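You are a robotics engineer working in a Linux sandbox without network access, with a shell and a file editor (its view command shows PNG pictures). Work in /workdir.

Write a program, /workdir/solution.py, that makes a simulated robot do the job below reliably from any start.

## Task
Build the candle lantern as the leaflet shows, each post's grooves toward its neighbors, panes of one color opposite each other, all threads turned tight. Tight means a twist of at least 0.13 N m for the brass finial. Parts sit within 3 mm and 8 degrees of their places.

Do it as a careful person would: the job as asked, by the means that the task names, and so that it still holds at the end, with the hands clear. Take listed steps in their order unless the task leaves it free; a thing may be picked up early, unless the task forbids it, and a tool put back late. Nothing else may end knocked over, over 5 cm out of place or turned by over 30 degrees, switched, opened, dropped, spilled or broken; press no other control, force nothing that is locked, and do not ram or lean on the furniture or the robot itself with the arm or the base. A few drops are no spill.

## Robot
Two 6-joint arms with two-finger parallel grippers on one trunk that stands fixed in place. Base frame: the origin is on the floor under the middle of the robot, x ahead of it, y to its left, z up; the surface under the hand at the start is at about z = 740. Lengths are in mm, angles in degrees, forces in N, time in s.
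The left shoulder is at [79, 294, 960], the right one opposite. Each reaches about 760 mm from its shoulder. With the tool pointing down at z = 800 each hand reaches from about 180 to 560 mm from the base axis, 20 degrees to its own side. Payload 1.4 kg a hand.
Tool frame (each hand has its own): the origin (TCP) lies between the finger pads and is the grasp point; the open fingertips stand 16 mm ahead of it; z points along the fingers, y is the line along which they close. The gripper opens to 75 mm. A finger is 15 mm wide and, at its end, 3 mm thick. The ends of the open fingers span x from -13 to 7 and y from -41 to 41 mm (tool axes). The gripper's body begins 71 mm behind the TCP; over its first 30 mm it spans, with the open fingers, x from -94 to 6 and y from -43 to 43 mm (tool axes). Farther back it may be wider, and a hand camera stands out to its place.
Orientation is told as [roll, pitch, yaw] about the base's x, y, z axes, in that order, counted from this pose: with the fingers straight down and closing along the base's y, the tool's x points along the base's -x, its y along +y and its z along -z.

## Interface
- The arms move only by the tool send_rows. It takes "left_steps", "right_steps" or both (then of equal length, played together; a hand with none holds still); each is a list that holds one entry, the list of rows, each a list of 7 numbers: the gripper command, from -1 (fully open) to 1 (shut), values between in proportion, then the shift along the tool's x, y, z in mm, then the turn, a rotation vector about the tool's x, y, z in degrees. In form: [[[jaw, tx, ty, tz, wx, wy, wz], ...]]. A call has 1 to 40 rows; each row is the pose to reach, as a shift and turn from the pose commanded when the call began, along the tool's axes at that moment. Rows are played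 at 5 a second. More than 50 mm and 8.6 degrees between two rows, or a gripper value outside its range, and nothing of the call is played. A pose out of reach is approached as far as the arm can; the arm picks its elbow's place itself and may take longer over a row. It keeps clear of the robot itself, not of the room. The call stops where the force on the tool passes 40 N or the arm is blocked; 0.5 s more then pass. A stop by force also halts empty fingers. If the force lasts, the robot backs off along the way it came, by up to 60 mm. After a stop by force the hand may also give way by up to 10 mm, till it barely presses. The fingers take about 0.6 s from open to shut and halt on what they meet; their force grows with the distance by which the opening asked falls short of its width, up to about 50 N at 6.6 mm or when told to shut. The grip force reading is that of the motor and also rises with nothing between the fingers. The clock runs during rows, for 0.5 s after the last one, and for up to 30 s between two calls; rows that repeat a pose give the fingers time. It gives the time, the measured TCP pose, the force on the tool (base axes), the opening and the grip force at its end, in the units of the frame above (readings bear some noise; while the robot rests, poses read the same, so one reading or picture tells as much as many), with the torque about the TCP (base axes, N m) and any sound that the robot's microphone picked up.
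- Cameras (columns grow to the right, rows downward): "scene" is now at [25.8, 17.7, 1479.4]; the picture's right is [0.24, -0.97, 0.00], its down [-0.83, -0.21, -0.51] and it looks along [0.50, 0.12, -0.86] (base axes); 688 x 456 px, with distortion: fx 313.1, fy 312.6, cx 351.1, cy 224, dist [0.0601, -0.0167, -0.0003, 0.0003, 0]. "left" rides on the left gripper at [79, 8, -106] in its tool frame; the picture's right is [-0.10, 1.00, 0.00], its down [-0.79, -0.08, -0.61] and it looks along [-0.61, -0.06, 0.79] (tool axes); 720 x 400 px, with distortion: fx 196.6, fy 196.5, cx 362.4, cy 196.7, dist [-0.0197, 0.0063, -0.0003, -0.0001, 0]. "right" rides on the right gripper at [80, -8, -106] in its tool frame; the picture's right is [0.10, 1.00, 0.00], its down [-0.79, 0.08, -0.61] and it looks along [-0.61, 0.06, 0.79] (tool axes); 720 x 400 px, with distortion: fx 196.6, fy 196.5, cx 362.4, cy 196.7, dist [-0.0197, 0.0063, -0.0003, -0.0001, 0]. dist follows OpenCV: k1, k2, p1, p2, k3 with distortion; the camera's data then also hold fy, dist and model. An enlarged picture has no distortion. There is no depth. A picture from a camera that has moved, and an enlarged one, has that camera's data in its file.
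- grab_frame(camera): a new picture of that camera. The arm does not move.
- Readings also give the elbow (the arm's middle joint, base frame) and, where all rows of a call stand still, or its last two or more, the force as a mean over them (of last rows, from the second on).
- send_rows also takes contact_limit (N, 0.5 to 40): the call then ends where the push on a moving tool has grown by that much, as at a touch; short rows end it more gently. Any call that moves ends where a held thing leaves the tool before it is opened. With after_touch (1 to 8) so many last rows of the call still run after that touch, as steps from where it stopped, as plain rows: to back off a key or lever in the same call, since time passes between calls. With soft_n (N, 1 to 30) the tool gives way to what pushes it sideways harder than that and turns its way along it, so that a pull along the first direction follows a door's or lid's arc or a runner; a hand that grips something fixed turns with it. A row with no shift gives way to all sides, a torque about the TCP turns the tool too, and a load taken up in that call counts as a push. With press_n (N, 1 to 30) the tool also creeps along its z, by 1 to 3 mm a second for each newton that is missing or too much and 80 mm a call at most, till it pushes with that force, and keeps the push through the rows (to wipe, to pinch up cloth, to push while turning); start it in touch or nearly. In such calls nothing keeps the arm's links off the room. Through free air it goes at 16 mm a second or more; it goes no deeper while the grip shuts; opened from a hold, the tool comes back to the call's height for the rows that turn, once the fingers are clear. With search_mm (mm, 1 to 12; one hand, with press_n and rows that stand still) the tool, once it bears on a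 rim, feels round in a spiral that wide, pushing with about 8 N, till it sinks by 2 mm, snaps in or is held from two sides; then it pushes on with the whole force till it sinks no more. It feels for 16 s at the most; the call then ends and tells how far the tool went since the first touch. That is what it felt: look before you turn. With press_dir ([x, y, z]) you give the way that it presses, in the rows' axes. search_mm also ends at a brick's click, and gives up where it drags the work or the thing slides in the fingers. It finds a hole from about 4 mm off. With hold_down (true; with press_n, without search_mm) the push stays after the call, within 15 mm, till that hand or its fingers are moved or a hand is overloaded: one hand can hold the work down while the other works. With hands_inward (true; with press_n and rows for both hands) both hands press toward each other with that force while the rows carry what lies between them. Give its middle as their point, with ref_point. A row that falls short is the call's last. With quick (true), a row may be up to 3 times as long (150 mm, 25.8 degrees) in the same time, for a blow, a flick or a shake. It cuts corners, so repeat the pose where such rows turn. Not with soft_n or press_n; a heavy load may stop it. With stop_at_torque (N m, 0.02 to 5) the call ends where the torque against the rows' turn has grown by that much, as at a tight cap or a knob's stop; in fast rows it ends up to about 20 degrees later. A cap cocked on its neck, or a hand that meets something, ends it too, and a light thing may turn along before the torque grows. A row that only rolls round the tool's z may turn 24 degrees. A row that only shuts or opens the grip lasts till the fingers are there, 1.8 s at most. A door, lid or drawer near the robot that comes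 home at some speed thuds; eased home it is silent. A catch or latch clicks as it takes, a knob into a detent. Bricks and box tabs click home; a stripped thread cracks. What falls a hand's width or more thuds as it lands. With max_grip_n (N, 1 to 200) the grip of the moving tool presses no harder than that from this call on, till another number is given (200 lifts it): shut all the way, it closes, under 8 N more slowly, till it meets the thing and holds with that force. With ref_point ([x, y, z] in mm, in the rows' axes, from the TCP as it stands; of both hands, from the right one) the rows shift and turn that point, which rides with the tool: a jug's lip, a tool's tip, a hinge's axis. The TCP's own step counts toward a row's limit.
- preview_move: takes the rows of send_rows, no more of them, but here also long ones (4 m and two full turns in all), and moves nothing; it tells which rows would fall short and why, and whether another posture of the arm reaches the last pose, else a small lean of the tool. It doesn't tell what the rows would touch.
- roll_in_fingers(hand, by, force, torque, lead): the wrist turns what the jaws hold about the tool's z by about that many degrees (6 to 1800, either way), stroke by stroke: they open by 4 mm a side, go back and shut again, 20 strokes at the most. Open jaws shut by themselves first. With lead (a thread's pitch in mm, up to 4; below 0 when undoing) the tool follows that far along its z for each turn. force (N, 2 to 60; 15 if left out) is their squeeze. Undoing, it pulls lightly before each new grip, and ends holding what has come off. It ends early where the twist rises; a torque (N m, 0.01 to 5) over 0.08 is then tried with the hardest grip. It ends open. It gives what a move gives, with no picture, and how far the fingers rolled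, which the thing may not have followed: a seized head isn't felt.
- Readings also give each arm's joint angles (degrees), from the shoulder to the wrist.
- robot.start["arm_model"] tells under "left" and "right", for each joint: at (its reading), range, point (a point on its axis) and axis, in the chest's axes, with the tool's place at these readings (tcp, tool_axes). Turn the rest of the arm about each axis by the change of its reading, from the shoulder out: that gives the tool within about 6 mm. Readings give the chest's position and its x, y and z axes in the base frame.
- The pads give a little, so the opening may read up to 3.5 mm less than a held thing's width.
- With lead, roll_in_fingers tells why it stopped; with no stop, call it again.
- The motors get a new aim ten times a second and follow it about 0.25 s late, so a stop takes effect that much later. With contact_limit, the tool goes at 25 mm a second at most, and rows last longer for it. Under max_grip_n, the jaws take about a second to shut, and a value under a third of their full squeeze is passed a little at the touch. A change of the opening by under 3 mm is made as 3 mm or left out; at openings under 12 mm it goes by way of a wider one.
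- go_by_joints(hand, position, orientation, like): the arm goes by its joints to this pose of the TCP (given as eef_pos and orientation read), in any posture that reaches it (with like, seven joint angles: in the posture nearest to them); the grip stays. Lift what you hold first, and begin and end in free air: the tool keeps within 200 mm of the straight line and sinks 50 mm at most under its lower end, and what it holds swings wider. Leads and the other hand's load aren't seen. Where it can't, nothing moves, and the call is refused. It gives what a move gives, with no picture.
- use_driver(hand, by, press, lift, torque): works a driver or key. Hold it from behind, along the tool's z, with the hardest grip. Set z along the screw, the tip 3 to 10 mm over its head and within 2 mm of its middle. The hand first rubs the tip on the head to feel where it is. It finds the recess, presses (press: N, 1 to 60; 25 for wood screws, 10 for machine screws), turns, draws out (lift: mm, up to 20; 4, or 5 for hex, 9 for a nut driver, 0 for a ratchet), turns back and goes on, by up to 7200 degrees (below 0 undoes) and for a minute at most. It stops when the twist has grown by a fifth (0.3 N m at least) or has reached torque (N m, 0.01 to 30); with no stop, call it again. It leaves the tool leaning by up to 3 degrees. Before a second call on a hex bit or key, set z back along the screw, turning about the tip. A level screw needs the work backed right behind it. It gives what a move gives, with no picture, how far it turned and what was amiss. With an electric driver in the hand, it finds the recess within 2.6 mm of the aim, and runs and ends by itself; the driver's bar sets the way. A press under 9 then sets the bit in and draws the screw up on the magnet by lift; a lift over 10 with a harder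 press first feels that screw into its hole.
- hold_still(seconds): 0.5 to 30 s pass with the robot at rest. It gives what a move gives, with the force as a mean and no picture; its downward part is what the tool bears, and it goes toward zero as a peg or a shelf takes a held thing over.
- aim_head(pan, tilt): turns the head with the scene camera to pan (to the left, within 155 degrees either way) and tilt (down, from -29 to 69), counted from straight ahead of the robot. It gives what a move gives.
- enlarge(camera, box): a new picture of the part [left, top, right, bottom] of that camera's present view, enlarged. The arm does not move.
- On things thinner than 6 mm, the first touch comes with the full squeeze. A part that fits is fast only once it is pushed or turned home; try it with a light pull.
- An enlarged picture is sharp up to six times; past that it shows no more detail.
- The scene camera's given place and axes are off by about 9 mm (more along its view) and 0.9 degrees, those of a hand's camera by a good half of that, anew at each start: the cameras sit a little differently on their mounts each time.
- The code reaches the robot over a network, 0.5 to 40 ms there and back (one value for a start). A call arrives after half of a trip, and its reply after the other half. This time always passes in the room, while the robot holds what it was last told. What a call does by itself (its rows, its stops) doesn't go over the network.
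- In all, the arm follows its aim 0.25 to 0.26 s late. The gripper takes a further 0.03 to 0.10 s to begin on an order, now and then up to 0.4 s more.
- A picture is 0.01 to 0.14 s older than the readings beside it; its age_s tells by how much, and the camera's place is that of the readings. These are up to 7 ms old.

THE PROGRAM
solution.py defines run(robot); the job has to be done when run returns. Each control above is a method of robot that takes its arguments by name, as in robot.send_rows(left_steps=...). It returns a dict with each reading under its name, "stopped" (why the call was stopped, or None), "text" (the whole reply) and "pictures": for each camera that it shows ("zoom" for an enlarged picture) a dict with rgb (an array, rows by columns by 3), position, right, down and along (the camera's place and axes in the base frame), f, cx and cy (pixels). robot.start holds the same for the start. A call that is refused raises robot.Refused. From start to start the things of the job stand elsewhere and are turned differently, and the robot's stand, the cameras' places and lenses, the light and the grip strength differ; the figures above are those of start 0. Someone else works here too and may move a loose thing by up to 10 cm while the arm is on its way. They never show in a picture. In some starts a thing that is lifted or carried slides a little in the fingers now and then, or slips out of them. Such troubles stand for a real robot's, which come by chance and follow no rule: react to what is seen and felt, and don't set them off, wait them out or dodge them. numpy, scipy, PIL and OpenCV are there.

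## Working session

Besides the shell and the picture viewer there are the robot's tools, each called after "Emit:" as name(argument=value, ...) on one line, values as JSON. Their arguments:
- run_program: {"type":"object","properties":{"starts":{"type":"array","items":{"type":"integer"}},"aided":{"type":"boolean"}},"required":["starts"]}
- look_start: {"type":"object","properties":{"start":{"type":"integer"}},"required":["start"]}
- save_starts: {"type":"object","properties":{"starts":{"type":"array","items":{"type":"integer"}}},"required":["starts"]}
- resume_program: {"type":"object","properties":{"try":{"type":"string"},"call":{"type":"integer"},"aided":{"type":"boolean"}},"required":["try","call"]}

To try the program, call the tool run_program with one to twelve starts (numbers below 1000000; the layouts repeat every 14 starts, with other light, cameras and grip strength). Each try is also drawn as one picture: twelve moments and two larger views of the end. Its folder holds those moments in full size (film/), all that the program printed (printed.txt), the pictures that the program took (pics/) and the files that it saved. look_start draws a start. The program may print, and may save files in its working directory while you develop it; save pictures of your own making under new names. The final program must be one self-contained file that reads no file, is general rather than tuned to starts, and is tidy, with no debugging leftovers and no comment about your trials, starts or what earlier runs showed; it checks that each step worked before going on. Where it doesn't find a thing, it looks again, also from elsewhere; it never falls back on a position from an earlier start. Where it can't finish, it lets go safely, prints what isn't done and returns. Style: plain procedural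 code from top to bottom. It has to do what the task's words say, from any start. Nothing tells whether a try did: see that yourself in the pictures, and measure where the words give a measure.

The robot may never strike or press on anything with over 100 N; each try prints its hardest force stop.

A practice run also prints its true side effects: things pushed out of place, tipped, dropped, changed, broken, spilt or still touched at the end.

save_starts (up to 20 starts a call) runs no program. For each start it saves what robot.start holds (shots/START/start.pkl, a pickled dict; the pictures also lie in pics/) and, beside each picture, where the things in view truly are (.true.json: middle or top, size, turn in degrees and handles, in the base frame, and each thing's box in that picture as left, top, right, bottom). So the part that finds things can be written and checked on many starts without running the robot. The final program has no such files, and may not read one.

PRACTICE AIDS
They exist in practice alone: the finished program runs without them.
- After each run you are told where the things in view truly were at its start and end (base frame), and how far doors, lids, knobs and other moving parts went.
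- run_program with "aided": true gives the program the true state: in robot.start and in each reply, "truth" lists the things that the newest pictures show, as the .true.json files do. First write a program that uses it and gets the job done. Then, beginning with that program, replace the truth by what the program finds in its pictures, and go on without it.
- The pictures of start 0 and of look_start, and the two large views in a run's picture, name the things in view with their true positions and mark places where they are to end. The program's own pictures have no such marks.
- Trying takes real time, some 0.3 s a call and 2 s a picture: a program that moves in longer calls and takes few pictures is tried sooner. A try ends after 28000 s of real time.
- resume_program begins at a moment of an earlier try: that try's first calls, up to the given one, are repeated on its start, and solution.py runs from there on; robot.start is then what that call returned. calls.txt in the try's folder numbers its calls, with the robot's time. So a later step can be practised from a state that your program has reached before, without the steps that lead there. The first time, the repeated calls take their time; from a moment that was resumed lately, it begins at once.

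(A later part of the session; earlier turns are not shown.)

```bash
cd /workdir; mkdir -p v; python3 -c "
import pickle,cv2,numpy as np
ims=[pickle.load(open(f'shots/{i}/start.pkl','rb'))['pictures']['scene']['rgb'][:,:,::-1] for i in range(14)]
ims+= [np.zeros_like(ims[0])]*2
for k in range(0,14,6):
    s=(ims+[ims[-1]]*4)[k:k+6]
    cv2.imwrite(f'v/scenes{k}.png',np.vstack([np.hstack(s[0:2]),np.hstack(s[2:4]),np.hstack(s[4:6])]))
"
python3 - <<E
import json
for i in range(14):
    t=json.load(open(f'/workdir/shots/{i}/pics/000_scene.true.json'))['things']
    print(i)
    for x in t: print('   ',x['name'],x['centre'],x['size'],x['yaw'],x['tilt'],x['foot_top_z'])
E
```

```text
0
    lantern base [500.0, 213.0, 820.0] [140.0, 140.0, 159.0] -87.0 0 [740.0, 899.0]
    grooved post [552.0, 37.0, 814.0] [20.0, 20.0, 124.0] -85.0 0 [752.0, 876.0]
    grooved post [556.0, -13.0, 814.0] [20.0, 20.0, 124.0] -85.0 0 [752.0, 876.0]
    grooved post [561.0, -62.0, 814.0] [20.0, 20.0, 124.0] -85.0 0 [752.0, 876.0]
    grooved post [565.0, -112.0, 814.0] [20.0, 20.0, 124.0] -85.0 0 [752.0, 876.0]
    candle cup [603.0, 373.0, 749.0] [50.0, 50.0, 18.0] -162.0 0 [740.0, 758.0]
    pillar candle [349.0, 234.0, 774.0] [40.0, 40.0, 69.0] 71.0 0 [740.0, 809.0]
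    pink pane [370.0, 373.0, 808.0] [89.0, 5.0, 119.0] -53.0 2 [748.0, 867.0]
    teal pane [442.0, 427.0, 808.0] [89.0, 5.0, 119.0] -53.0 2 [748.0, 867.0]
    pink pane [410.0, 403.0, 808.0] [89.0, 5.0, 119.0] -53.0 2 [748.0, 867.0]
    teal pane [482.0, 456.0, 808.0] [89.0, 5.0, 119.0] -53.0 2 [748.0, 867.0]
    top frame [356.0, -18.0, 745.0] [140.0, 140.0, 10.0] -120.0 0 [740.0, 750.0]
    brass finial [415.0, -203.0, 752.0] [22.0, 22.0, 25.0] -11.0 0 [740.0, 765.0]
    brass finial [615.0, 93.0, 752.0] [22.0, 22.0, 25.0] 78.0 0 [740.0, 765.0]
    brass finial [497.0, -207.0, 752.0] [22.0, 22.0, 25.0] 117.0 0 [740.0, 765.0]
    brass finial [669.0, -161.0, 752.0] [22.0, 22.0, 25.0] -103.0 0 [740.0, 765.0]
1
    lantern base [401.0, 233.0, 820.0] [140.0, 140.0, 159.0] -101.0 0 [740.0, 899.0]
    grooved post [513.0, 48.0, 814.0] [20.0, 20.0, 124.0] -91.0 0 [752.0, 876.0]
    grooved post [513.0, -2.0, 814.0] [20.0, 20.0, 124.0] -91.0 0 [752.0, 876.0]
    grooved post [512.0, -52.0, 814.0] [20.0, 20.0, 124.0] -91.0 0 [752.0, 876.0]
    grooved post [512.0, -102.0, 814.0] [20.0, 20.0, 124.0] -91.0 0 [752.0, 876.0]
    candle cup [355.0, 416.0, 749.0] [50.0, 50.0, 18.0] 167.0 0 [740.0, 758.0]
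    pillar candle [551.0, 306.0, 774.0] [40.0, 40.0, 69.0] -147.0 0 [740.0, 809.0]
    pink pane [436.0, 419.0, 808.0] [89.0, 5.0, 119.0] -77.0 2 [748.0, 867.0]
    teal pane [524.0, 440.0, 808.0] [89.0, 5.0, 119.0] -77.0 2 [748.0, 867.0]
    pink pane [485.0, 430.0, 808.0] [89.0, 5.0, 119.0] -77.0 2 [748.0, 867.0]
    teal pane [572.0, 451.0, 808.0] [89.0, 5.0, 119.0] -77.0 2 [748.0, 867.0]
    top frame [297.0, 17.0, 745.0] [140.0, 140.0, 10.0] 29.0 0 [740.0, 750.0]
    brass finial [219.0, 195.0, 752.0] [22.0, 22.0, 25.0] -147.0 0 [740.0, 765.0]
    brass finial [548.0, 149.0, 752.0] [22.0, 22.0, 25.0] 161.0 0 [740.0, 765.0]
    brass finial [365.0, -193.0, 752.0] [22.0, 22.0, 25.0] -101.0 0 [740.0, 765.0]
    post holder [512.0, -27.0, 756.0] [200.0, 56.0, 33.0] -91.0 0 [740.0, 773.0]
2
    lantern base [549.0, 161.0, 820.0] [140.0, 140.0, 159.0] 162.0 0 [740.0, 899.0]
    grooved post [492.0, -31.0, 814.0] [20.0, 20.0, 124.0] -76.0 0 [752.0, 876.0]
    grooved post [504.0, -80.0, 814.0] [20.0, 20.0, 124.0] -76.0 0 [752.0, 876.0]
    grooved post [516.0, -128.0, 814.0] [20.0, 20.0, 124.0] -76.0 0 [752.0, 876.0]
    grooved post [529.0, -177.0, 814.0] [20.0, 20.0, 124.0] -76.0 0 [752.0, 876.0]
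    candle cup [402.0, 99.0, 749.0] [50.0, 50.0, 18.0] -118.0 0 [740.0, 758.0]
    pillar candle [617.0, -24.0, 774.0] [40.0, 40.0, 69.0] -141.0 0 [740.0, 809.0]
    pink pane [279.0, 323.0, 808.0] [89.0, 5.0, 119.0] -86.0 2 [748.0, 867.0]
    teal pane [369.0, 330.0, 808.0] [89.0, 5.0, 119.0] -86.0 2 [748.0, 867.0]
    pink pane [329.0, 327.0, 808.0] [89.0, 5.0, 119.0] -86.0 2 [748.0, 867.0]
    teal pane [419.0, 333.0, 808.0] [89.0, 5.0, 119.0] -86.0 2 [748.0, 867.0]
    top frame [378.0, -382.0, 745.0] [140.0, 140.0, 10.0] -92.0 0 [740.0, 750.0]
    brass finial [528.0, -282.0, 752.0] [22.0, 22.0, 25.0] 38.0 0 [740.0, 765.0]
    brass finial [356.0, -205.0, 752.0] [22.0, 22.0, 25.0] -63.0 0 [740.0, 765.0]
    brass finial [368.0, 7.0, 752.0] [22.0, 22.0, 25.0] -160.0 0 [740.0, 765.0]
    brass finial [670.0, -237.0, 752.0] [22.0, 22.0, 25.0] -174.0 0 [740.0, 765.0]
3
    lantern base [509.0, 213.0, 820.0] [140.0, 140.0, 159.0] -77.0 0 [740.0, 899.0]
    grooved post [548.0, 8.0, 814.0] [20.0, 20.0, 124.0] -88.0 0 [752.0, 876.0]
    grooved post [550.0, -42.0, 814.0] [20.0, 20.0, 124.0] -88.0 0 [752.0, 876.0]
    grooved post [552.0, -92.0, 814.0] [20.0, 20.0, 124.0] -88.0 0 [752.0, 876.0]
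    grooved post [554.0, -142.0, 814.0] [20.0, 20.0, 124.0] -88.0 0 [752.0, 876.0]
    candle cup [292.0, 303.0, 749.0] [50.0, 50.0, 18.0] -80.0 0 [740.0, 758.0]
    pillar candle [336.0, 212.0, 774.0] [40.0, 40.0, 69.0] 8.0 0 [740.0, 809.0]
    pink pane [466.0, 407.0, 808.0] [89.0, 5.0, 119.0] -79.0 2 [748.0, 867.0]
    teal pane [554.0, 424.0, 808.0] [89.0, 5.0, 119.0] -79.0 2 [748.0, 867.0]
    pink pane [515.0, 416.0, 808.0] [89.0, 5.0, 119.0] -79.0 2 [748.0, 867.0]
    teal pane [603.0, 434.0, 808.0] [89.0, 5.0, 119.0] -79.0 2 [748.0, 867.0]
    top frame [415.0, -46.0, 745.0] [140.0, 140.0, 10.0] -90.0 0 [740.0, 750.0]
    brass finial [297.0, -108.0, 752.0] [22.0, 22.0, 25.0] 146.0 0 [740.0, 765.0]
    brass finial [622.0, -32.0, 752.0] [22.0, 22.0, 25.0] 122.0 0 [740.0, 765.0]
    brass finial [280.0, 67.0, 752.0] [22.0, 22.0, 25.0] -166.0 0 [740.0, 765.0]
    brass finial [459.0, -191.0, 752.0] [22.0, 22.0, 25.0] -170.0 0 [740.0, 765.0]
4
    lantern base [572.0, 217.0, 820.0] [140.0, 140.0, 159.0] -98.0 0 [740.0, 899.0]
    grooved post [498.0, 55.0, 814.0] [20.0, 20.0, 124.0] -99.0 0 [752.0, 876.0]
    grooved post [490.0, 6.0, 814.0] [20.0, 20.0, 124.0] -99.0 0 [752.0, 876.0]
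    grooved post [482.0, -44.0, 814.0] [20.0, 20.0, 124.0] -99.0 0 [752.0, 876.0]
    grooved post [475.0, -93.0, 814.0] [20.0, 20.0, 124.0] -99.0 0 [752.0, 876.0]
    candle cup [394.0, 228.0, 749.0] [50.0, 50.0, 18.0] 153.0 0 [740.0, 758.0]
    pillar candle [395.0, 352.0, 774.0] [40.0, 40.0, 69.0] -137.0 0 [740.0, 809.0]
    pink pane [468.0, 434.0, 808.0] [89.0, 5.0, 119.0] -91.0 2 [748.0, 867.0]
    teal pane [558.0, 432.0, 808.0] [89.0, 5.0, 119.0] -91.0 2 [748.0, 867.0]
    pink pane [518.0, 433.0, 808.0] [89.0, 5.0, 119.0] -91.0 2 [748.0, 867.0]
    teal pane [608.0, 431.0, 808.0] [89.0, 5.0, 119.0] -91.0 2 [748.0, 867.0]
    top frame [337.0, -47.0, 745.0] [140.0, 140.0, 10.0] -100.0 0 [740.0, 750.0]
    brass finial [486.0, -163.0, 752.0] [22.0, 22.0, 25.0] 43.0 0 [740.0, 765.0]
    brass finial [386.0, -275.0, 752.0] [22.0, 22.0, 25.0] -130.0 0 [740.0, 765.0]
    brass finial [592.0, 104.0, 752.0] [22.0, 22.0, 25.0] 13.0 0 [740.0, 765.0]
    brass finial [446.0, 127.0, 752.0] [22.0, 22.0, 25.0] 101.0 0 [740.0, 765.0]
5
    lantern base [539.0, 126.0, 820.0] [140.0, 140.0, 159.0] -104.0 0 [740.0, 899.0]
    grooved post [578.0, -19.0, 814.0] [20.0, 20.0, 124.0] -120.0 0 [752.0, 876.0]
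    grooved post [553.0, -62.0, 814.0] [20.0, 20.0, 124.0] -120.0 0 [752.0, 876.0]
    grooved post [527.0, -105.0, 814.0] [20.0, 20.0, 124.0] -120.0 0 [752.0, 876.0]
    grooved post [502.0, -148.0, 814.0] [20.0, 20.0, 124.0] -120.0 0 [752.0, 876.0]
    candle cup [452.0, 261.0, 749.0] [50.0, 50.0, 18.0] 74.0 0 [740.0, 758.0]
    pillar candle [291.0, 350.0, 774.0] [40.0, 40.0, 69.0] 137.0 0 [740.0, 809.0]
    pink pane [408.0, 468.0, 808.0] [89.0, 5.0, 119.0] -115.0 2 [748.0, 867.0]
    teal pane [490.0, 431.0, 808.0] [89.0, 5.0, 119.0] -115.0 2 [748.0, 867.0]
    pink pane [454.0, 448.0, 808.0] [89.0, 5.0, 119.0] -115.0 2 [748.0, 867.0]
    teal pane [536.0, 410.0, 808.0] [89.0, 5.0, 119.0] -115.0 2 [748.0, 867.0]
    top frame [364.0, -27.0, 745.0] [140.0, 140.0, 10.0] 3.0 0 [740.0, 750.0]
    brass finial [400.0, 184.0, 752.0] [22.0, 22.0, 25.0] 15.0 0 [740.0, 765.0]
    brass finial [309.0, 89.0, 752.0] [22.0, 22.0, 25.0] 23.0 0 [740.0, 765.0]
    brass finial [349.0, -143.0, 752.0] [22.0, 22.0, 25.0] 25.0 0 [740.0, 765.0]
    brass finial [475.0, -306.0, 752.0] [22.0, 22.0, 25.0] 155.0 0 [740.0, 765.0]
6
    lantern base [385.0, 245.0, 820.0] [140.0, 140.0, 159.0] -3.0 0 [740.0, 899.0]
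    grooved post [545.0, -7.0, 814.0] [20.0, 20.0, 124.0] -93.0 0 [752.0, 876.0]
    grooved post [542.0, -57.0, 814.0] [20.0, 20.0, 124.0] -93.0 0 [752.0, 876.0]
    grooved post [540.0, -107.0, 814.0] [20.0, 20.0, 124.0] -93.0 0 [752.0, 876.0]
    grooved post [537.0, -157.0, 814.0] [20.0, 20.0, 124.0] -93.0 0 [752.0, 876.0]
    candle cup [540.0, 168.0, 749.0] [50.0, 50.0, 18.0] 8.0 0 [740.0, 758.0]
    pillar candle [520.0, 303.0, 774.0] [40.0, 40.0, 69.0] 137.0 0 [740.0, 809.0]
    pink pane [356.0, 421.0, 808.0] [89.0, 5.0, 119.0] -58.0 2 [748.0, 867.0]
    teal pane [432.0, 469.0, 808.0] [89.0, 5.0, 119.0] -58.0 2 [748.0, 867.0]
    pink pane [398.0, 448.0, 808.0] [89.0, 5.0, 119.0] -58.0 2 [748.0, 867.0]
    teal pane [474.0, 496.0, 808.0] [89.0, 5.0, 119.0] -58.0 2 [748.0, 867.0]
    top frame [380.0, 42.0, 745.0] [140.0, 140.0, 10.0] -119.0 0 [740.0, 750.0]
    brass finial [471.0, -175.0, 752.0] [22.0, 22.0, 25.0] -176.0 0 [740.0, 765.0]
    brass finial [393.0, -123.0, 752.0] [22.0, 22.0, 25.0] -155.0 0 [740.0, 765.0]
    brass finial [640.0, -149.0, 752.0] [22.0, 22.0, 25.0] -151.0 0 [740.0, 765.0]
    brass finial [537.0, -299.0, 752.0] [22.0, 22.0, 25.0] 43.0 0 [740.0, 765.0]
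7
    lantern base [537.0, 142.0, 820.0] [140.0, 140.0, 159.0] 167.0 0 [740.0, 899.0]
    grooved post [541.0, -66.0, 814.0] [20.0, 20.0, 124.0] -90.0 0 [752.0, 876.0]
    grooved post [541.0, -116.0, 814.0] [20.0, 20.0, 124.0] -90.0 0 [752.0, 876.0]
    grooved post [541.0, -166.0, 814.0] [20.0, 20.0, 124.0] -90.0 0 [752.0, 876.0]
    grooved post [541.0, -216.0, 814.0] [20.0, 20.0, 124.0] -90.0 0 [752.0, 876.0]
    candle cup [392.0, 95.0, 749.0] [50.0, 50.0, 18.0] -143.0 0 [740.0, 758.0]
    pillar candle [353.0, 245.0, 774.0] [40.0, 40.0, 69.0] -18.0 0 [740.0, 809.0]
    pink pane [376.0, 385.0, 808.0] [89.0, 5.0, 119.0] -104.0 2 [748.0, 867.0]
    teal pane [463.0, 363.0, 808.0] [89.0, 5.0, 119.0] -104.0 2 [748.0, 867.0]
    pink pane [424.0, 373.0, 808.0] [89.0, 5.0, 119.0] -104.0 2 [748.0, 867.0]
    teal pane [512.0, 352.0, 808.0] [89.0, 5.0, 119.0] -104.0 2 [748.0, 867.0]
    top frame [367.0, -109.0, 745.0] [140.0, 140.0, 10.0] -29.0 0 [740.0, 750.0]
    brass finial [591.0, -10.0, 752.0] [22.0, 22.0, 25.0] 81.0 0 [740.0, 765.0]
    brass finial [481.0, -351.0, 752.0] [22.0, 22.0, 25.0] 77.0 0 [740.0, 765.0]
    brass finial [458.0, -239.0, 752.0] [22.0, 22.0, 25.0] 77.0 0 [740.0, 765.0]
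    pane holder [444.0, 368.0, 754.0] [110.0, 180.0, 28.0] -104.0 0 [740.0, 768.0]
8
    lantern base [452.0, -3.0, 820.0] [140.0, 140.0, 159.0] 28.0 0 [740.0, 899.0]
    grooved post [484.0, -216.0, 814.0] [20.0, 20.0, 124.0] -135.0 0 [752.0, 876.0]
    grooved post [449.0, -251.0, 814.0] [20.0, 20.0, 124.0] -135.0 0 [752.0, 876.0]
    grooved post [414.0, -286.0, 814.0] [20.0, 20.0, 124.0] -135.0 0 [752.0, 876.0]
    grooved post [378.0, -322.0, 814.0] [20.0, 20.0, 124.0] -135.0 0 [752.0, 876.0]
    candle cup [527.0, 169.0, 749.0] [50.0, 50.0, 18.0] -65.0 0 [740.0, 758.0]
    pillar candle [589.0, 97.0, 774.0] [40.0, 40.0, 69.0] -176.0 0 [740.0, 809.0]
    pink pane [676.0, 180.0, 808.0] [89.0, 5.0, 119.0] -137.0 2 [748.0, 867.0]
    teal pane [737.0, 114.0, 808.0] [89.0, 5.0, 119.0] -137.0 2 [748.0, 867.0]
    pink pane [710.0, 143.0, 808.0] [89.0, 5.0, 119.0] -137.0 2 [748.0, 867.0]
    teal pane [771.0, 77.0, 808.0] [89.0, 5.0, 119.0] -137.0 2 [748.0, 867.0]
    top frame [630.0, -103.0, 745.0] [140.0, 140.0, 10.0] -137.0 0 [740.0, 750.0]
    brass finial [549.0, -263.0, 752.0] [22.0, 22.0, 25.0] -54.0 0 [740.0, 765.0]
    brass finial [309.0, -297.0, 752.0] [22.0, 22.0, 25.0] 71.0 0 [740.0, 765.0]
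    brass finial [354.0, -241.0, 752.0] [22.0, 22.0, 25.0] -80.0 0 [740.0, 765.0]
    brass finial [367.0, -88.0, 752.0] [22.0, 22.0, 25.0] 34.0 0 [740.0, 765.0]
9
    lantern base [525.0, 218.0, 820.0] [140.0, 140.0, 159.0] -74.0 0 [740.0, 899.0]
    grooved post [657.0, 64.0, 814.0] [20.0, 20.0, 124.0] -88.0 0 [752.0, 876.0]
    grooved post [659.0, 14.0, 814.0] [20.0, 20.0, 124.0] -88.0 0 [752.0, 876.0]
    grooved post [660.0, -36.0, 814.0] [20.0, 20.0, 124.0] -88.0 0 [752.0, 876.0]
    grooved post [662.0, -86.0, 814.0] [20.0, 20.0, 124.0] -88.0 0 [752.0, 876.0]
    candle cup [369.0, 228.0, 749.0] [50.0, 50.0, 18.0] 46.0 0 [740.0, 758.0]
    pillar candle [653.0, 265.0, 774.0] [40.0, 40.0, 69.0] -115.0 0 [740.0, 809.0]
    pink pane [444.0, 423.0, 808.0] [89.0, 5.0, 119.0] -91.0 2 [748.0, 867.0]
    teal pane [534.0, 422.0, 808.0] [89.0, 5.0, 119.0] -91.0 2 [748.0, 867.0]
    pink pane [494.0, 423.0, 808.0] [89.0, 5.0, 119.0] -91.0 2 [748.0, 867.0]
    teal pane [584.0, 421.0, 808.0] [89.0, 5.0, 119.0] -91.0 2 [748.0, 867.0]
    top frame [411.0, -42.0, 745.0] [140.0, 140.0, 10.0] 37.0 0 [740.0, 750.0]
    brass finial [439.0, -261.0, 752.0] [22.0, 22.0, 25.0] 37.0 0 [740.0, 765.0]
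    brass finial [458.0, -206.0, 752.0] [22.0, 22.0, 25.0] 67.0 0 [740.0, 765.0]
    brass finial [562.0, -198.0, 752.0] [22.0, 22.0, 25.0] -97.0 0 [740.0, 765.0]
    brass finial [386.0, -202.0, 752.0] [22.0, 22.0, 25.0] -137.0 0 [740.0, 765.0]
10
    lantern base [523.0, 227.0, 820.0] [140.0, 140.0, 159.0] -132.0 0 [740.0, 899.0]
    grooved post [642.0, 71.0, 814.0] [20.0, 20.0, 124.0] -86.0 0 [752.0, 876.0]
    grooved post [646.0, 21.0, 814.0] [20.0, 20.0, 124.0] -86.0 0 [752.0, 876.0]
    grooved post [650.0, -28.0, 814.0] [20.0, 20.0, 124.0] -86.0 0 [752.0, 876.0]
    grooved post [654.0, -78.0, 814.0] [20.0, 20.0, 124.0] -86.0 0 [752.0, 876.0]
    candle cup [636.0, 424.0, 749.0] [50.0, 50.0, 18.0] 68.0 0 [740.0, 758.0]
    pillar candle [301.0, 248.0, 774.0] [40.0, 40.0, 69.0] 84.0 0 [740.0, 809.0]
    pink pane [381.0, 461.0, 808.0] [89.0, 5.0, 119.0] -70.0 2 [748.0, 867.0]
    teal pane [466.0, 492.0, 808.0] [89.0, 5.0, 119.0] -70.0 2 [748.0, 867.0]
    pink pane [428.0, 478.0, 808.0] [89.0, 5.0, 119.0] -70.0 2 [748.0, 867.0]
    teal pane [512.0, 509.0, 808.0] [89.0, 5.0, 119.0] -70.0 2 [748.0, 867.0]
    top frame [387.0, -61.0, 745.0] [140.0, 140.0, 10.0] 168.0 0 [740.0, 750.0]
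    brass finial [553.0, 74.0, 752.0] [22.0, 22.0, 25.0] -77.0 0 [740.0, 765.0]
    brass finial [567.0, -185.0, 752.0] [22.0, 22.0, 25.0] 51.0 0 [740.0, 765.0]
    brass finial [618.0, -169.0, 752.0] [22.0, 22.0, 25.0] 171.0 0 [740.0, 765.0]
    brass finial [493.0, -280.0, 752.0] [22.0, 22.0, 25.0] -21.0 0 [740.0, 765.0]
11
    lantern base [507.0, 20.0, 820.0] [140.0, 140.0, 159.0] -2.0 0 [740.0, 899.0]
    grooved post [573.0, -107.0, 814.0] [20.0, 20.0, 124.0] -103.0 0 [752.0, 876.0]
    grooved post [561.0, -155.0, 814.0] [20.0, 20.0, 124.0] -103.0 0 [752.0, 876.0]
    grooved post [550.0, -204.0, 814.0] [20.0, 20.0, 124.0] -103.0 0 [752.0, 876.0]
    grooved post [539.0, -253.0, 814.0] [20.0, 20.0, 124.0] -103.0 0 [752.0, 876.0]
    candle cup [376.0, 111.0, 749.0] [50.0, 50.0, 18.0] -21.0 0 [740.0, 758.0]
    pillar candle [591.0, 154.0, 774.0] [40.0, 40.0, 69.0] 103.0 0 [740.0, 809.0]
    pink pane [354.0, 264.0, 808.0] [89.0, 5.0, 119.0] -86.0 2 [748.0, 867.0]
    teal pane [444.0, 270.0, 808.0] [89.0, 5.0, 119.0] -86.0 2 [748.0, 867.0]
    pink pane [404.0, 267.0, 808.0] [89.0, 5.0, 119.0] -86.0 2 [748.0, 867.0]
    teal pane [494.0, 273.0, 808.0] [89.0, 5.0, 119.0] -86.0 2 [748.0, 867.0]
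    top frame [414.0, -166.0, 745.0] [140.0, 140.0, 10.0] -6.0 0 [740.0, 750.0]
    brass finial [360.0, -14.0, 752.0] [22.0, 22.0, 25.0] -110.0 0 [740.0, 765.0]
    brass finial [524.0, -318.0, 752.0] [22.0, 22.0, 25.0] 106.0 0 [740.0, 765.0]
    brass finial [294.0, -269.0, 752.0] [22.0, 22.0, 25.0] -84.0 0 [740.0, 765.0]
    brass finial [457.0, -299.0, 752.0] [22.0, 22.0, 25.0] -2.0 0 [740.0, 765.0]
12
    lantern base [538.0, 110.0, 820.0] [140.0, 140.0, 159.0] -97.0 0 [740.0, 899.0]
    grooved post [536.0, -26.0, 814.0] [20.0, 20.0, 124.0] -105.0 0 [752.0, 876.0]
    grooved post [523.0, -74.0, 814.0] [20.0, 20.0, 124.0] -105.0 0 [752.0, 876.0]
    grooved post [510.0, -123.0, 814.0] [20.0, 20.0, 124.0] -105.0 0 [752.0, 876.0]
    grooved post [497.0, -171.0, 814.0] [20.0, 20.0, 124.0] -105.0 0 [752.0, 876.0]
    candle cup [628.0, 265.0, 749.0] [50.0, 50.0, 18.0] -110.0 0 [740.0, 758.0]
    pillar candle [508.0, 232.0, 774.0] [40.0, 40.0, 69.0] -51.0 0 [740.0, 809.0]
    pink pane [352.0, 385.0, 808.0] [89.0, 5.0, 119.0] -89.0 2 [748.0, 867.0]
    teal pane [442.0, 387.0, 808.0] [89.0, 5.0, 119.0] -89.0 2 [748.0, 867.0]
    pink pane [402.0, 386.0, 808.0] [89.0, 5.0, 119.0] -89.0 2 [748.0, 867.0]
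    teal pane [492.0, 388.0, 808.0] [89.0, 5.0, 119.0] -89.0 2 [748.0, 867.0]
    top frame [368.0, 140.0, 745.0] [140.0, 140.0, 10.0] 0.0 0 [740.0, 750.0]
    brass finial [459.0, -293.0, 752.0] [22.0, 22.0, 25.0] -135.0 0 [740.0, 765.0]
    brass finial [399.0, 1.0, 752.0] [22.0, 22.0, 25.0] 124.0 0 [740.0, 765.0]
    brass finial [390.0, -208.0, 752.0] [22.0, 22.0, 25.0] 57.0 0 [740.0, 765.0]
    brass finial [726.0, -100.0, 752.0] [22.0, 22.0, 25.0] -170.0 0 [740.0, 765.0]
13
    lantern base [511.0, -9.0, 820.0] [140.0, 140.0, 159.0] 14.0 0 [740.0, 899.0]
    grooved post [538.0, -160.0, 814.0] [20.0, 20.0, 124.0] -87.0 0 [752.0, 876.0]
    grooved post [541.0, -210.0, 814.0] [20.0, 20.0, 124.0] -87.0 0 [752.0, 876.0]
    grooved post [543.0, -260.0, 814.0] [20.0, 20.0, 124.0] -87.0 0 [752.0, 876.0]
    grooved post [545.0, -310.0, 814.0] [20.0, 20.0, 124.0] -87.0 0 [752.0, 876.0]
    candle cup [328.0, 93.0, 749.0] [50.0, 50.0, 18.0] 105.0 0 [740.0, 758.0]
    pillar candle [633.0, 135.0, 774.0] [40.0, 40.0, 69.0] -76.0 0 [740.0, 809.0]
    pink pane [352.0, 291.0, 808.0] [89.0, 5.0, 119.0] -95.0 2 [748.0, 867.0]
    teal pane [442.0, 283.0, 808.0] [89.0, 5.0, 119.0] -95.0 2 [748.0, 867.0]
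    pink pane [402.0, 287.0, 808.0] [89.0, 5.0, 119.0] -95.0 2 [748.0, 867.0]
    teal pane [492.0, 279.0, 808.0] [89.0, 5.0, 119.0] -95.0 2 [748.0, 867.0]
    top frame [379.0, -190.0, 745.0] [140.0, 140.0, 10.0] -95.0 0 [740.0, 750.0]
    brass finial [359.0, -35.0, 752.0] [22.0, 22.0, 25.0] -170.0 0 [740.0, 765.0]
    brass finial [441.0, -414.0, 752.0] [22.0, 22.0, 25.0] -19.0 0 [740.0, 765.0]
    brass finial [496.0, -437.0, 752.0] [22.0, 22.0, 25.0] 78.0 0 [740.0, 765.0]
    brass finial [337.0, -335.0, 752.0] [22.0, 22.0, 25.0] 4.0 0 [740.0, 765.0]
```

View /workdir/v/scenes0.png

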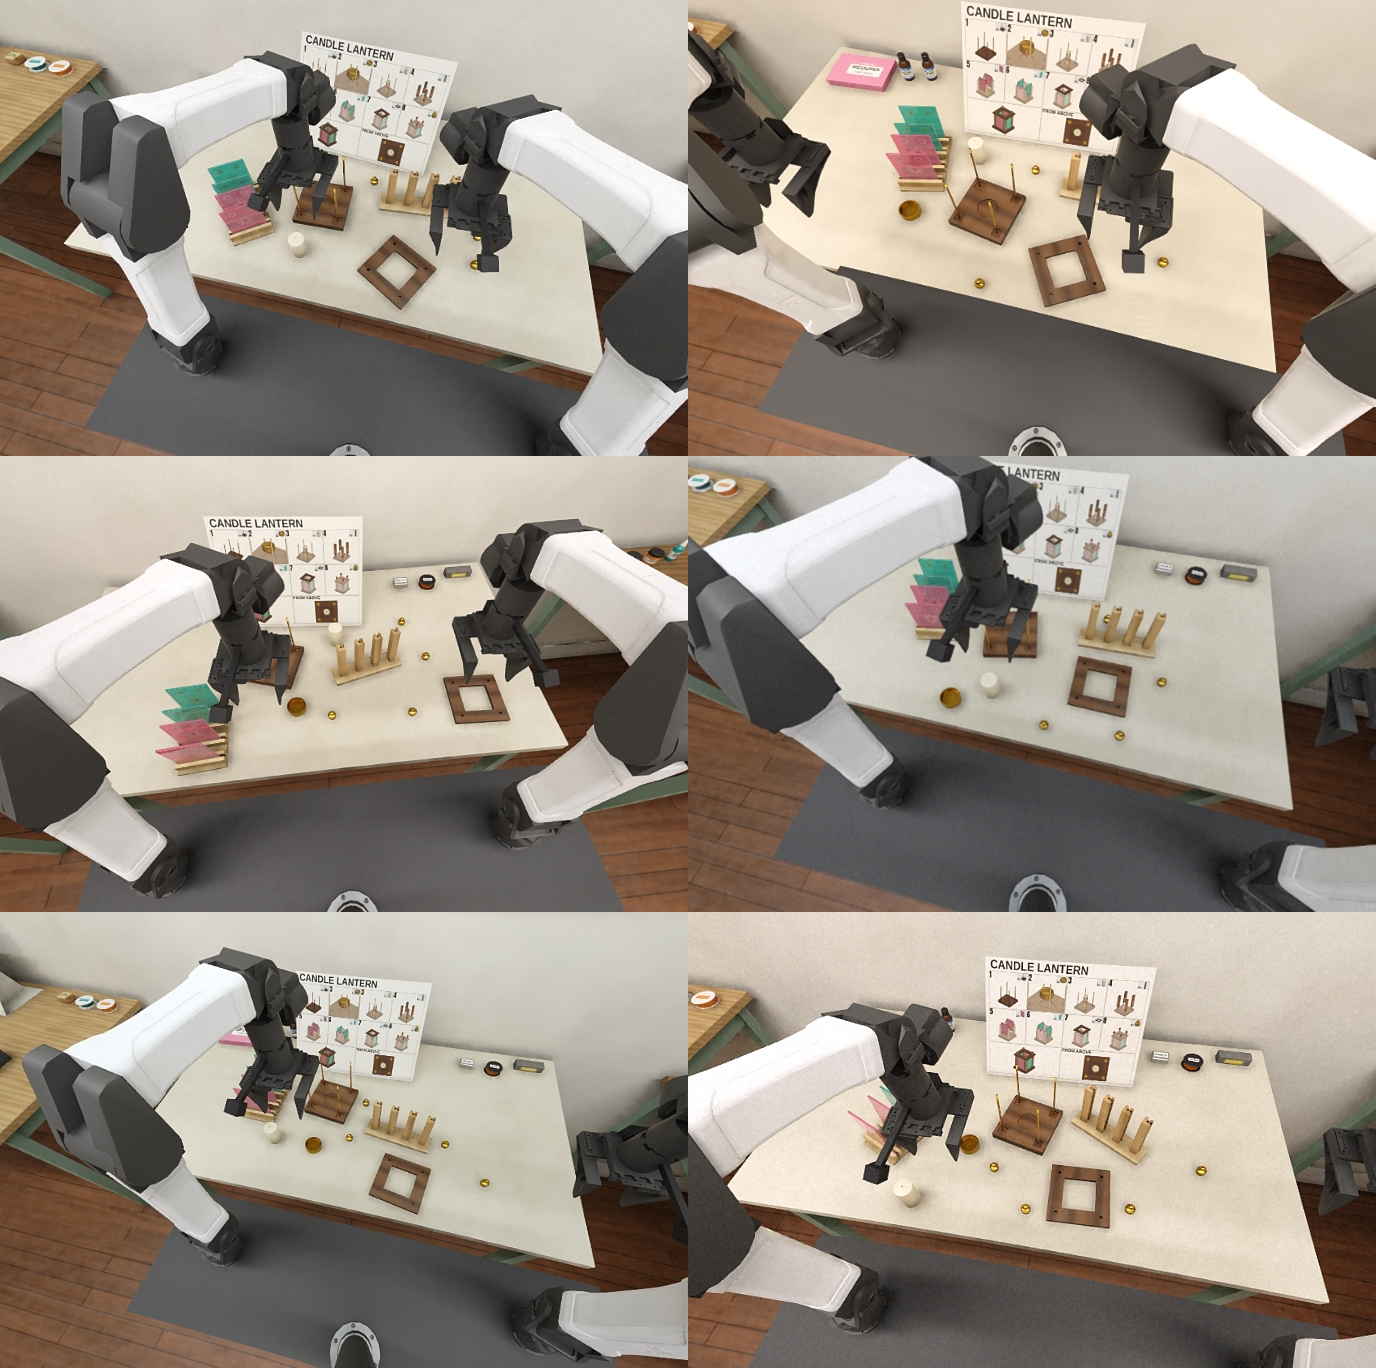

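View /workdir/v/scenes6.png

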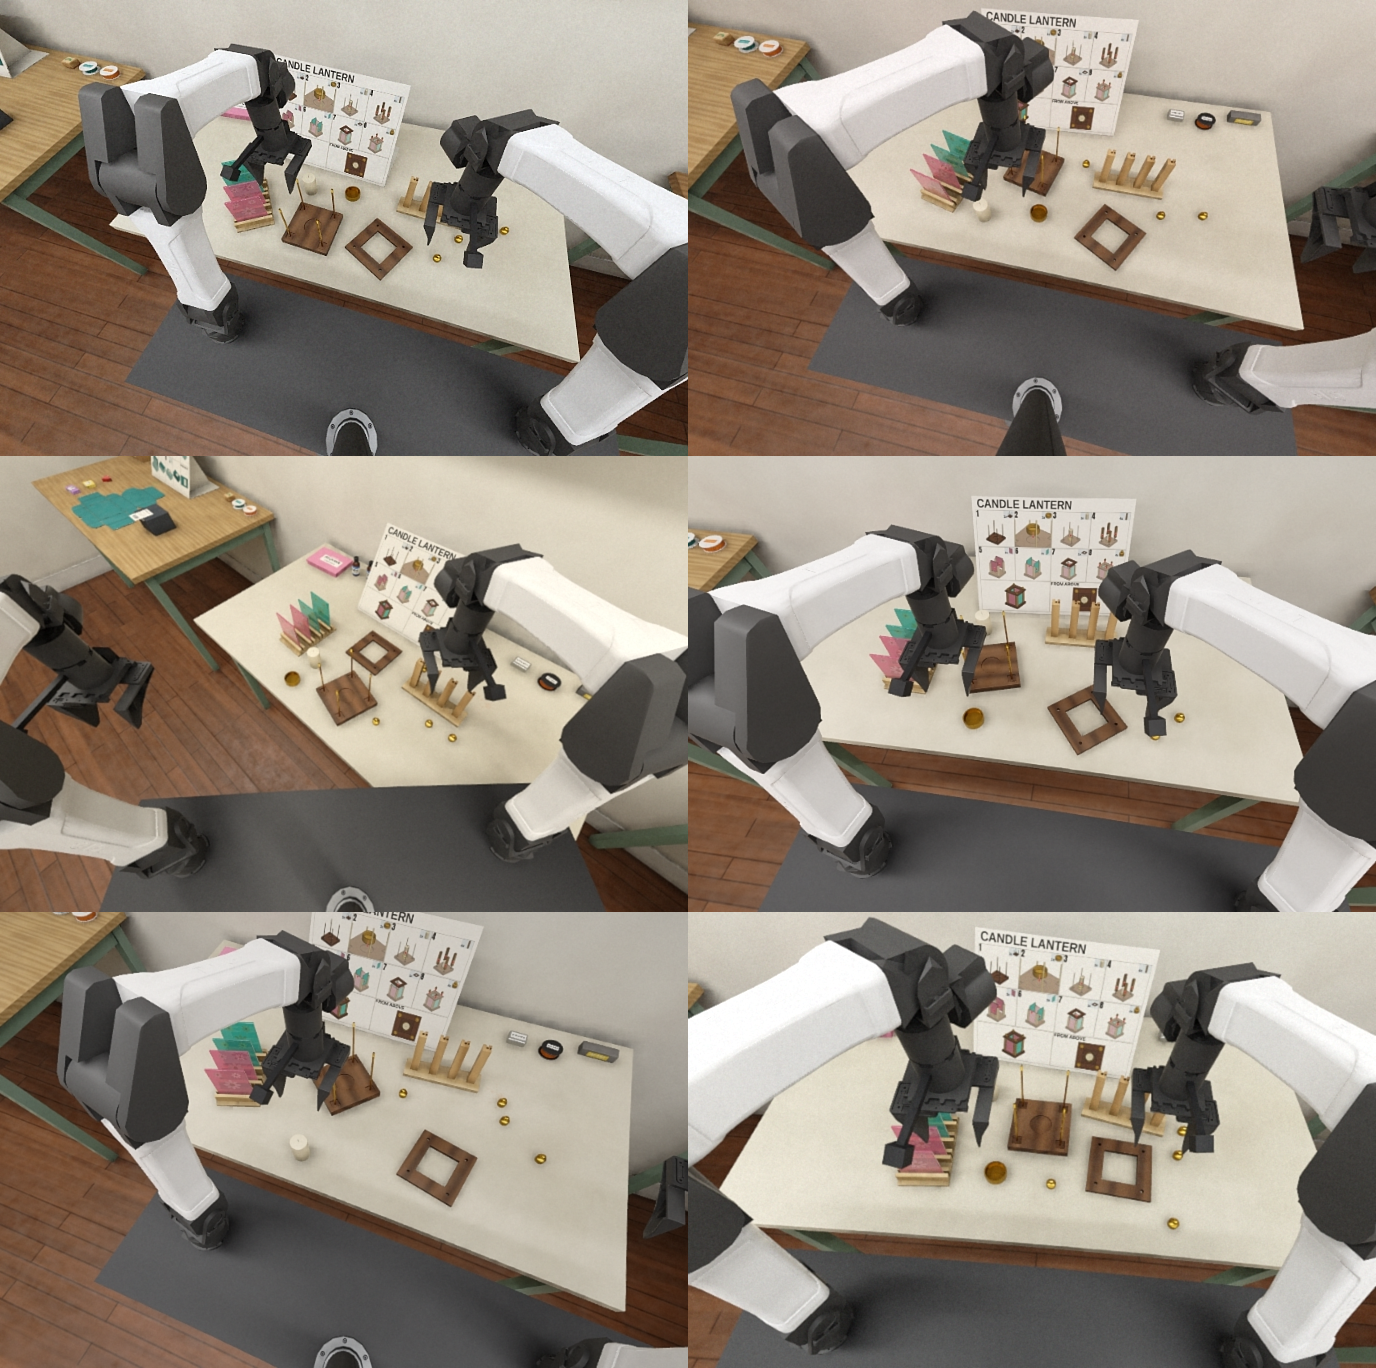

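```bash
cd /workdir; cat > solution.py <<'E'
import numpy as np, cv2, time
def run(robot):
    def z(name, box, cam='scene'):
        t=time.time()
        r=robot.enlarge(camera=cam, box=box)
        p=r['pictures']['zoom']
        print(name, r['text'], {k:(v if k!='rgb' else v.shape) for k,v in p.items()}, time.time()-t)
        cv2.imwrite(name+'.png', p['rgb'][:,:,::-1])
    print([a for a in dir(robot) if not a.startswith('__')])
    z('leaf',[290,35,480,180])
    z('leaf1',[295,55,385,115])
    z('leaf2',[380,55,470,125])
    z('leaf3',[295,100,385,165])
    z('leaf4',[375,110,465,180])
    z('base',[295,150,385,250])
    z('posts',[380,165,475,255])
    z('frame',[345,245,435,320])
    z('cup',[260,215,350,280])
E
```

```text
(no output)
```

Emit:
run_program(starts=[5])

```text
start 5: the program ran to its end; ended at 0 s after 9 calls; force stops 0; side effects: none; picture: runs/002_start5/film.png
truly, at the start (base frame, mm): lantern base middle [539.0, 126.0, 820.0], turned -104.0 degrees; grooved post middle [578.0, -19.0, 814.0], turned -120.0 degrees; grooved post middle [553.0, -62.0, 814.0], turned -120.0 degrees; grooved post middle [527.0, -105.0, 814.0], turned -120.0 degrees; grooved post middle [502.0, -148.0, 814.0], turned -120.0 degrees; candle cup middle [452.0, 261.0, 749.0], turned 74.0 degrees; pillar candle middle [291.0, 350.0, 774.0], turned 137.0 degrees; pink pane middle [408.0, 468.0, 808.0], turned -115.0 degrees; teal pane middle [490.0, 431.0, 808.0], turned -115.0 degrees; pink pane middle [454.0, 448.0, 808.0], turned -115.0 degrees; teal pane middle [536.0, 410.0, 808.0], turned -115.0 degrees; top frame middle [364.0, -27.0, 745.0], turned 3.0 degrees; brass finial middle [400.0, 184.0, 752.0], turned 15.0 degrees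; brass finial middle [309.0, 89.0, 752.0], turned 23.0 degrees; brass finial middle [349.0, -143.0, 752.0], turned 25.0 degrees; brass finial middle [475.0, -306.0, 752.0], turned 155.0 degrees
truly, at the end (base frame, mm): lantern base middle [539.0, 126.0, 820.0], turned -104.0 degrees; grooved post middle [578.0, -19.0, 814.0], turned -120.0 degrees; grooved post middle [553.0, -62.0, 814.0], turned -120.0 degrees; grooved post middle [527.0, -105.0, 814.0], turned -120.0 degrees; grooved post middle [502.0, -148.0, 814.0], turned -120.0 degrees; candle cup middle [452.0, 261.0, 749.0], turned 74.0 degrees; pillar candle middle [291.0, 350.0, 774.0], turned 137.0 degrees; pink pane middle [408.0, 468.0, 808.0], turned -115.0 degrees; teal pane middle [490.0, 431.0, 808.0], turned -115.0 degrees; pink pane middle [454.0, 448.0, 808.0], turned -115.0 degrees; teal pane middle [536.0, 410.0, 808.0], turned -115.0 degrees; top frame middle [364.0, -27.0, 745.0], turned 3.0 degrees; brass finial middle [400.0, 184.0, 752.0], turned 15.0 degrees; brass finial middle [309.0, 89.0, 752.0], turned 23.0 degrees; brass finial middle [349.0, -143.0, 752.0], turned 25.0 degrees; brass finial middle [475.0, -306.0, 752.0], turned 155.0 degrees
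,  0.    ]), 'down': array([-0.8312, -0.145 , -0.5368]), 'along': array([ 0.5288,  0.0923, -0.8437]), 'f': 2608.5, 'cx': 428.5, 'cy': 1286.0, 'age_s': 0.022, 'rgb': (452, 688, 3)} 0.4185037612915039
leaf2 6.57 times; it has an f, cx and cy of its own {'position': array([  29.1,   13.1, 1481.7]), 'right': array([ 0.1719, -0.9851,  0.    ]), 'down': array([-0.8312, -0.145 , -0.5368]), 'along': array([ 0.5288,  0.0923, -0.8437]), 'f': 2224.3, 'cx': -135.1, 'cy': 1095.4, 'age_s': 0.029, 'rgb': (452, 688, 3)} 0.40152597427368164
leaf3 7.04 times; it has an f, cx and cy of its own {'position': array([  29.1,   13.1, 1481.7]), 'right': array([ 0.1719, -0.9851,  0.    ]), 'down': array([-0.8312, -0.145 , -0.5368]), 'along': array([ 0.5288,  0.0923, -0.8437]), 'f': 2383.2, 'cx': 421.5, 'cy': 866.5, 'age_s': 0.012, 'rgb': (452, 688, 3)} 0.39651942253112793
leaf4 6.50 times; it has an f, cx and cy of its own {'position': array([  29.1,   13.1, 1481.7]), 'right': array([ 0.1719, -0.9851,  0.    ]), 'down': array([-0.8312, -0.145 , -0.5368]), 'along': array([ 0.5288,  0.0923, -0.8437]), 'f': 2201.1, 'cx': -100.5, 'cy': 736.5, 'age_s': 0.039, 'rgb': (452, 688, 3)} 0.41469335556030273
base 4.53 times; it has an f, cx and cy of its own {'position': array([  29.1,   13.1, 1481.7]), 'right': array([ 0.1719, -0.9851,  0.    ]), 'down': array([-0.8312, -0.145 , -0.5368]), 'along': array([ 0.5288,  0.0923, -0.8437]), 'f': 1533.7, 'cx': 394.1, 'cy': 334.3, 'age_s': 0.023, 'rgb': (452, 688, 3)} 0.42933058738708496
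posts 5.03 times; it has an f, cx and cy of its own {'position': array([  29.1,   13.1, 1481.7]), 'right': array([ 0.1719, -0.9851,  0.    ]), 'down': array([-0.8312, -0.145 , -0.5368]), 'along': array([ 0.5288,  0.0923, -0.8437]), 'f': 1702.6, 'cx': -37.5, 'cy': 296.3, 'age_s': 0.039, 'rgb': (452, 688, 3)} 0.4603867530822754
frame 6.05 times; it has an f, cx and cy of its own {'position': array([  29.1,   13.1, 1481.7]), 'right': array([ 0.1719, -0.9851,  0.    ]), 'down': array([-0.8312, -0.145 , -0.5368]), 'along': array([ 0.5288,  0.0923, -0.8437]), 'f': 2049.3, 'cx': 109.7, 'cy': -126.8, 'age_s': 0.033, 'rgb': (452, 688, 3)} 0.38672494888305664
cup 6.96 times; it has an f, cx and cy of its own {'position': array([  29.1,   13.1, 1481.7]), 'right': array([ 0.1719, -0.9851,  0.    ]), 'down': array([-0.8312, -0.145 , -0.5368]), 'along': array([ 0.5288,  0.0923, -0.8437]), 'f': 2356.6, 'cx': 663.4, 'cy': 62.6, 'age_s': 0.017, 'rgb': (452, 688, 3)} 0.4467480182647705
```

```bash
cd /workdir; ls -R runs | head -80; head -c 1500 runs/002_start5/printed.txt; cat runs/002_start5/calls.txt
```

```text
runs:
002_start5

runs/002_start5:
base.png
calls.txt
cup.png
film
film.png
frame.png
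leaf.png
leaf1.png
leaf2.png
leaf3.png
leaf4.png
pics
posts.png
printed.txt
solution.py

runs/002_start5/film:
00_0s.png
01_0s.png
02_0s.png
03_0s.png
04_0s.png
05_0s.png
06_0s.png
07_0s.png
08_0s.png
09_0s.png
10_0s.png
11_0s.png

runs/002_start5/pics:
000_left.json
000_left.png
000_right.json
000_right.png
000_scene.json
000_scene.png
001_zoom.json
001_zoom.png
002_zoom.json
002_zoom.png
003_zoom.json
003_zoom.png
004_zoom.json
004_zoom.png
005_zoom.json
005_zoom.png
006_zoom.json
006_zoom.png
007_zoom.json
007_zoom.png
008_zoom.json
008_zoom.png
009_zoom.json
009_zoom.png
['Refused', '_answer', '_n', 'start']
leaf 3.18 times; it has an f, cx and cy of its own {'position': array([  29.1,   13.1, 1481.7]), 'right': array([ 0.1719, -0.9851,  0.    ]), 'down': array([-0.8312, -0.145 , -0.5368]), 'along': array([ 0.5288,  0.0923, -0.8437]), 'f': 1076.3, 'cx': 237.8, 'cy': 590.9, 'age_s': 0.029, 'rgb': (452, 688, 3)} 0.49359869956970215
leaf1 7.70 times; it has an f, cx and cy of its own {'position': array([  29.1,   13.1, 1481.7]), 'right': array([ 0.1719, -0.9851,  0.    ]), 'down': array([-0.8312, -0.145 , -0.5368]), 'along': array([ 0.5288,  0.0923, -0.8437]), 'f': 2608.5, 'cx': 428.5, 'cy': 1286.0, 'age_s': 0.022, 'rgb': (452, 688, 3)} 0.4185037612915039
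leaf2 6.57 times; it has an f, cx and cy of its own {'position': array([  29.1,   13.1, 1481.7]), 'right': array([ 0.1719, -0.9851,  0.    ]), 'down': array([-0.8312, -0.145 , -0.5368]), 'along': array([ 0.5288,  0.0923, -0.8437]), 'f': 2224.3, 'cx': -135.1, 'cy': 1095.4, 'age_s': 0.029, 'rgb': (452, 688, 3)} 0.40152597427368164
leaf3 7.04 times; it has an f, cx and cy of its own {'position': array([  29.1,   13.1, 1481.7]), 'right': array([ 0.1719, -0.9851,  0.    ]), 'down': array([-0.8312, -0.145 , -0.5368]), 'along': array([ 0.5288,  0.0923, -0.8437]), 'f': 2383.2, 'cx': 421.5, 'cy': 866.5, 'age_s': 0.012, 'rgb': (452, 688, 3)} 0.39651942253112793
leaf4 6.50 times; it has an f, cx and cy of its own {'position': array([  29.1,   13.1, 1481.7]), 'right': array([ 0.1719, -0.9851,  0.    ]), 'd1 0.1 s enlarge
2 0.1 s enlarge
3 0.1 s enlarge
4 0.2 s enlarge
5 0.3 s enlarge
6 0.3 s enlarge
7 0.4 s enlarge
8 0.4 s enlarge
9 0.5 s enlarge
```

```bash
cd /workdir/runs/002_start5; python3 -c "
import cv2,numpy as np
r=lambda n:cv2.imread(n+'.png')
cv2.imwrite('/workdir/v/a.png',np.vstack([np.hstack([r('leaf1'),r('leaf2')]),np.hstack([r('leaf3'),r('leaf4')])]))
cv2.imwrite('/workdir/v/b.png',np.vstack([np.hstack([r('base'),r('posts')]),np.hstack([r('frame'),r('cup')])]))
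"
```

```text
(no output)
```

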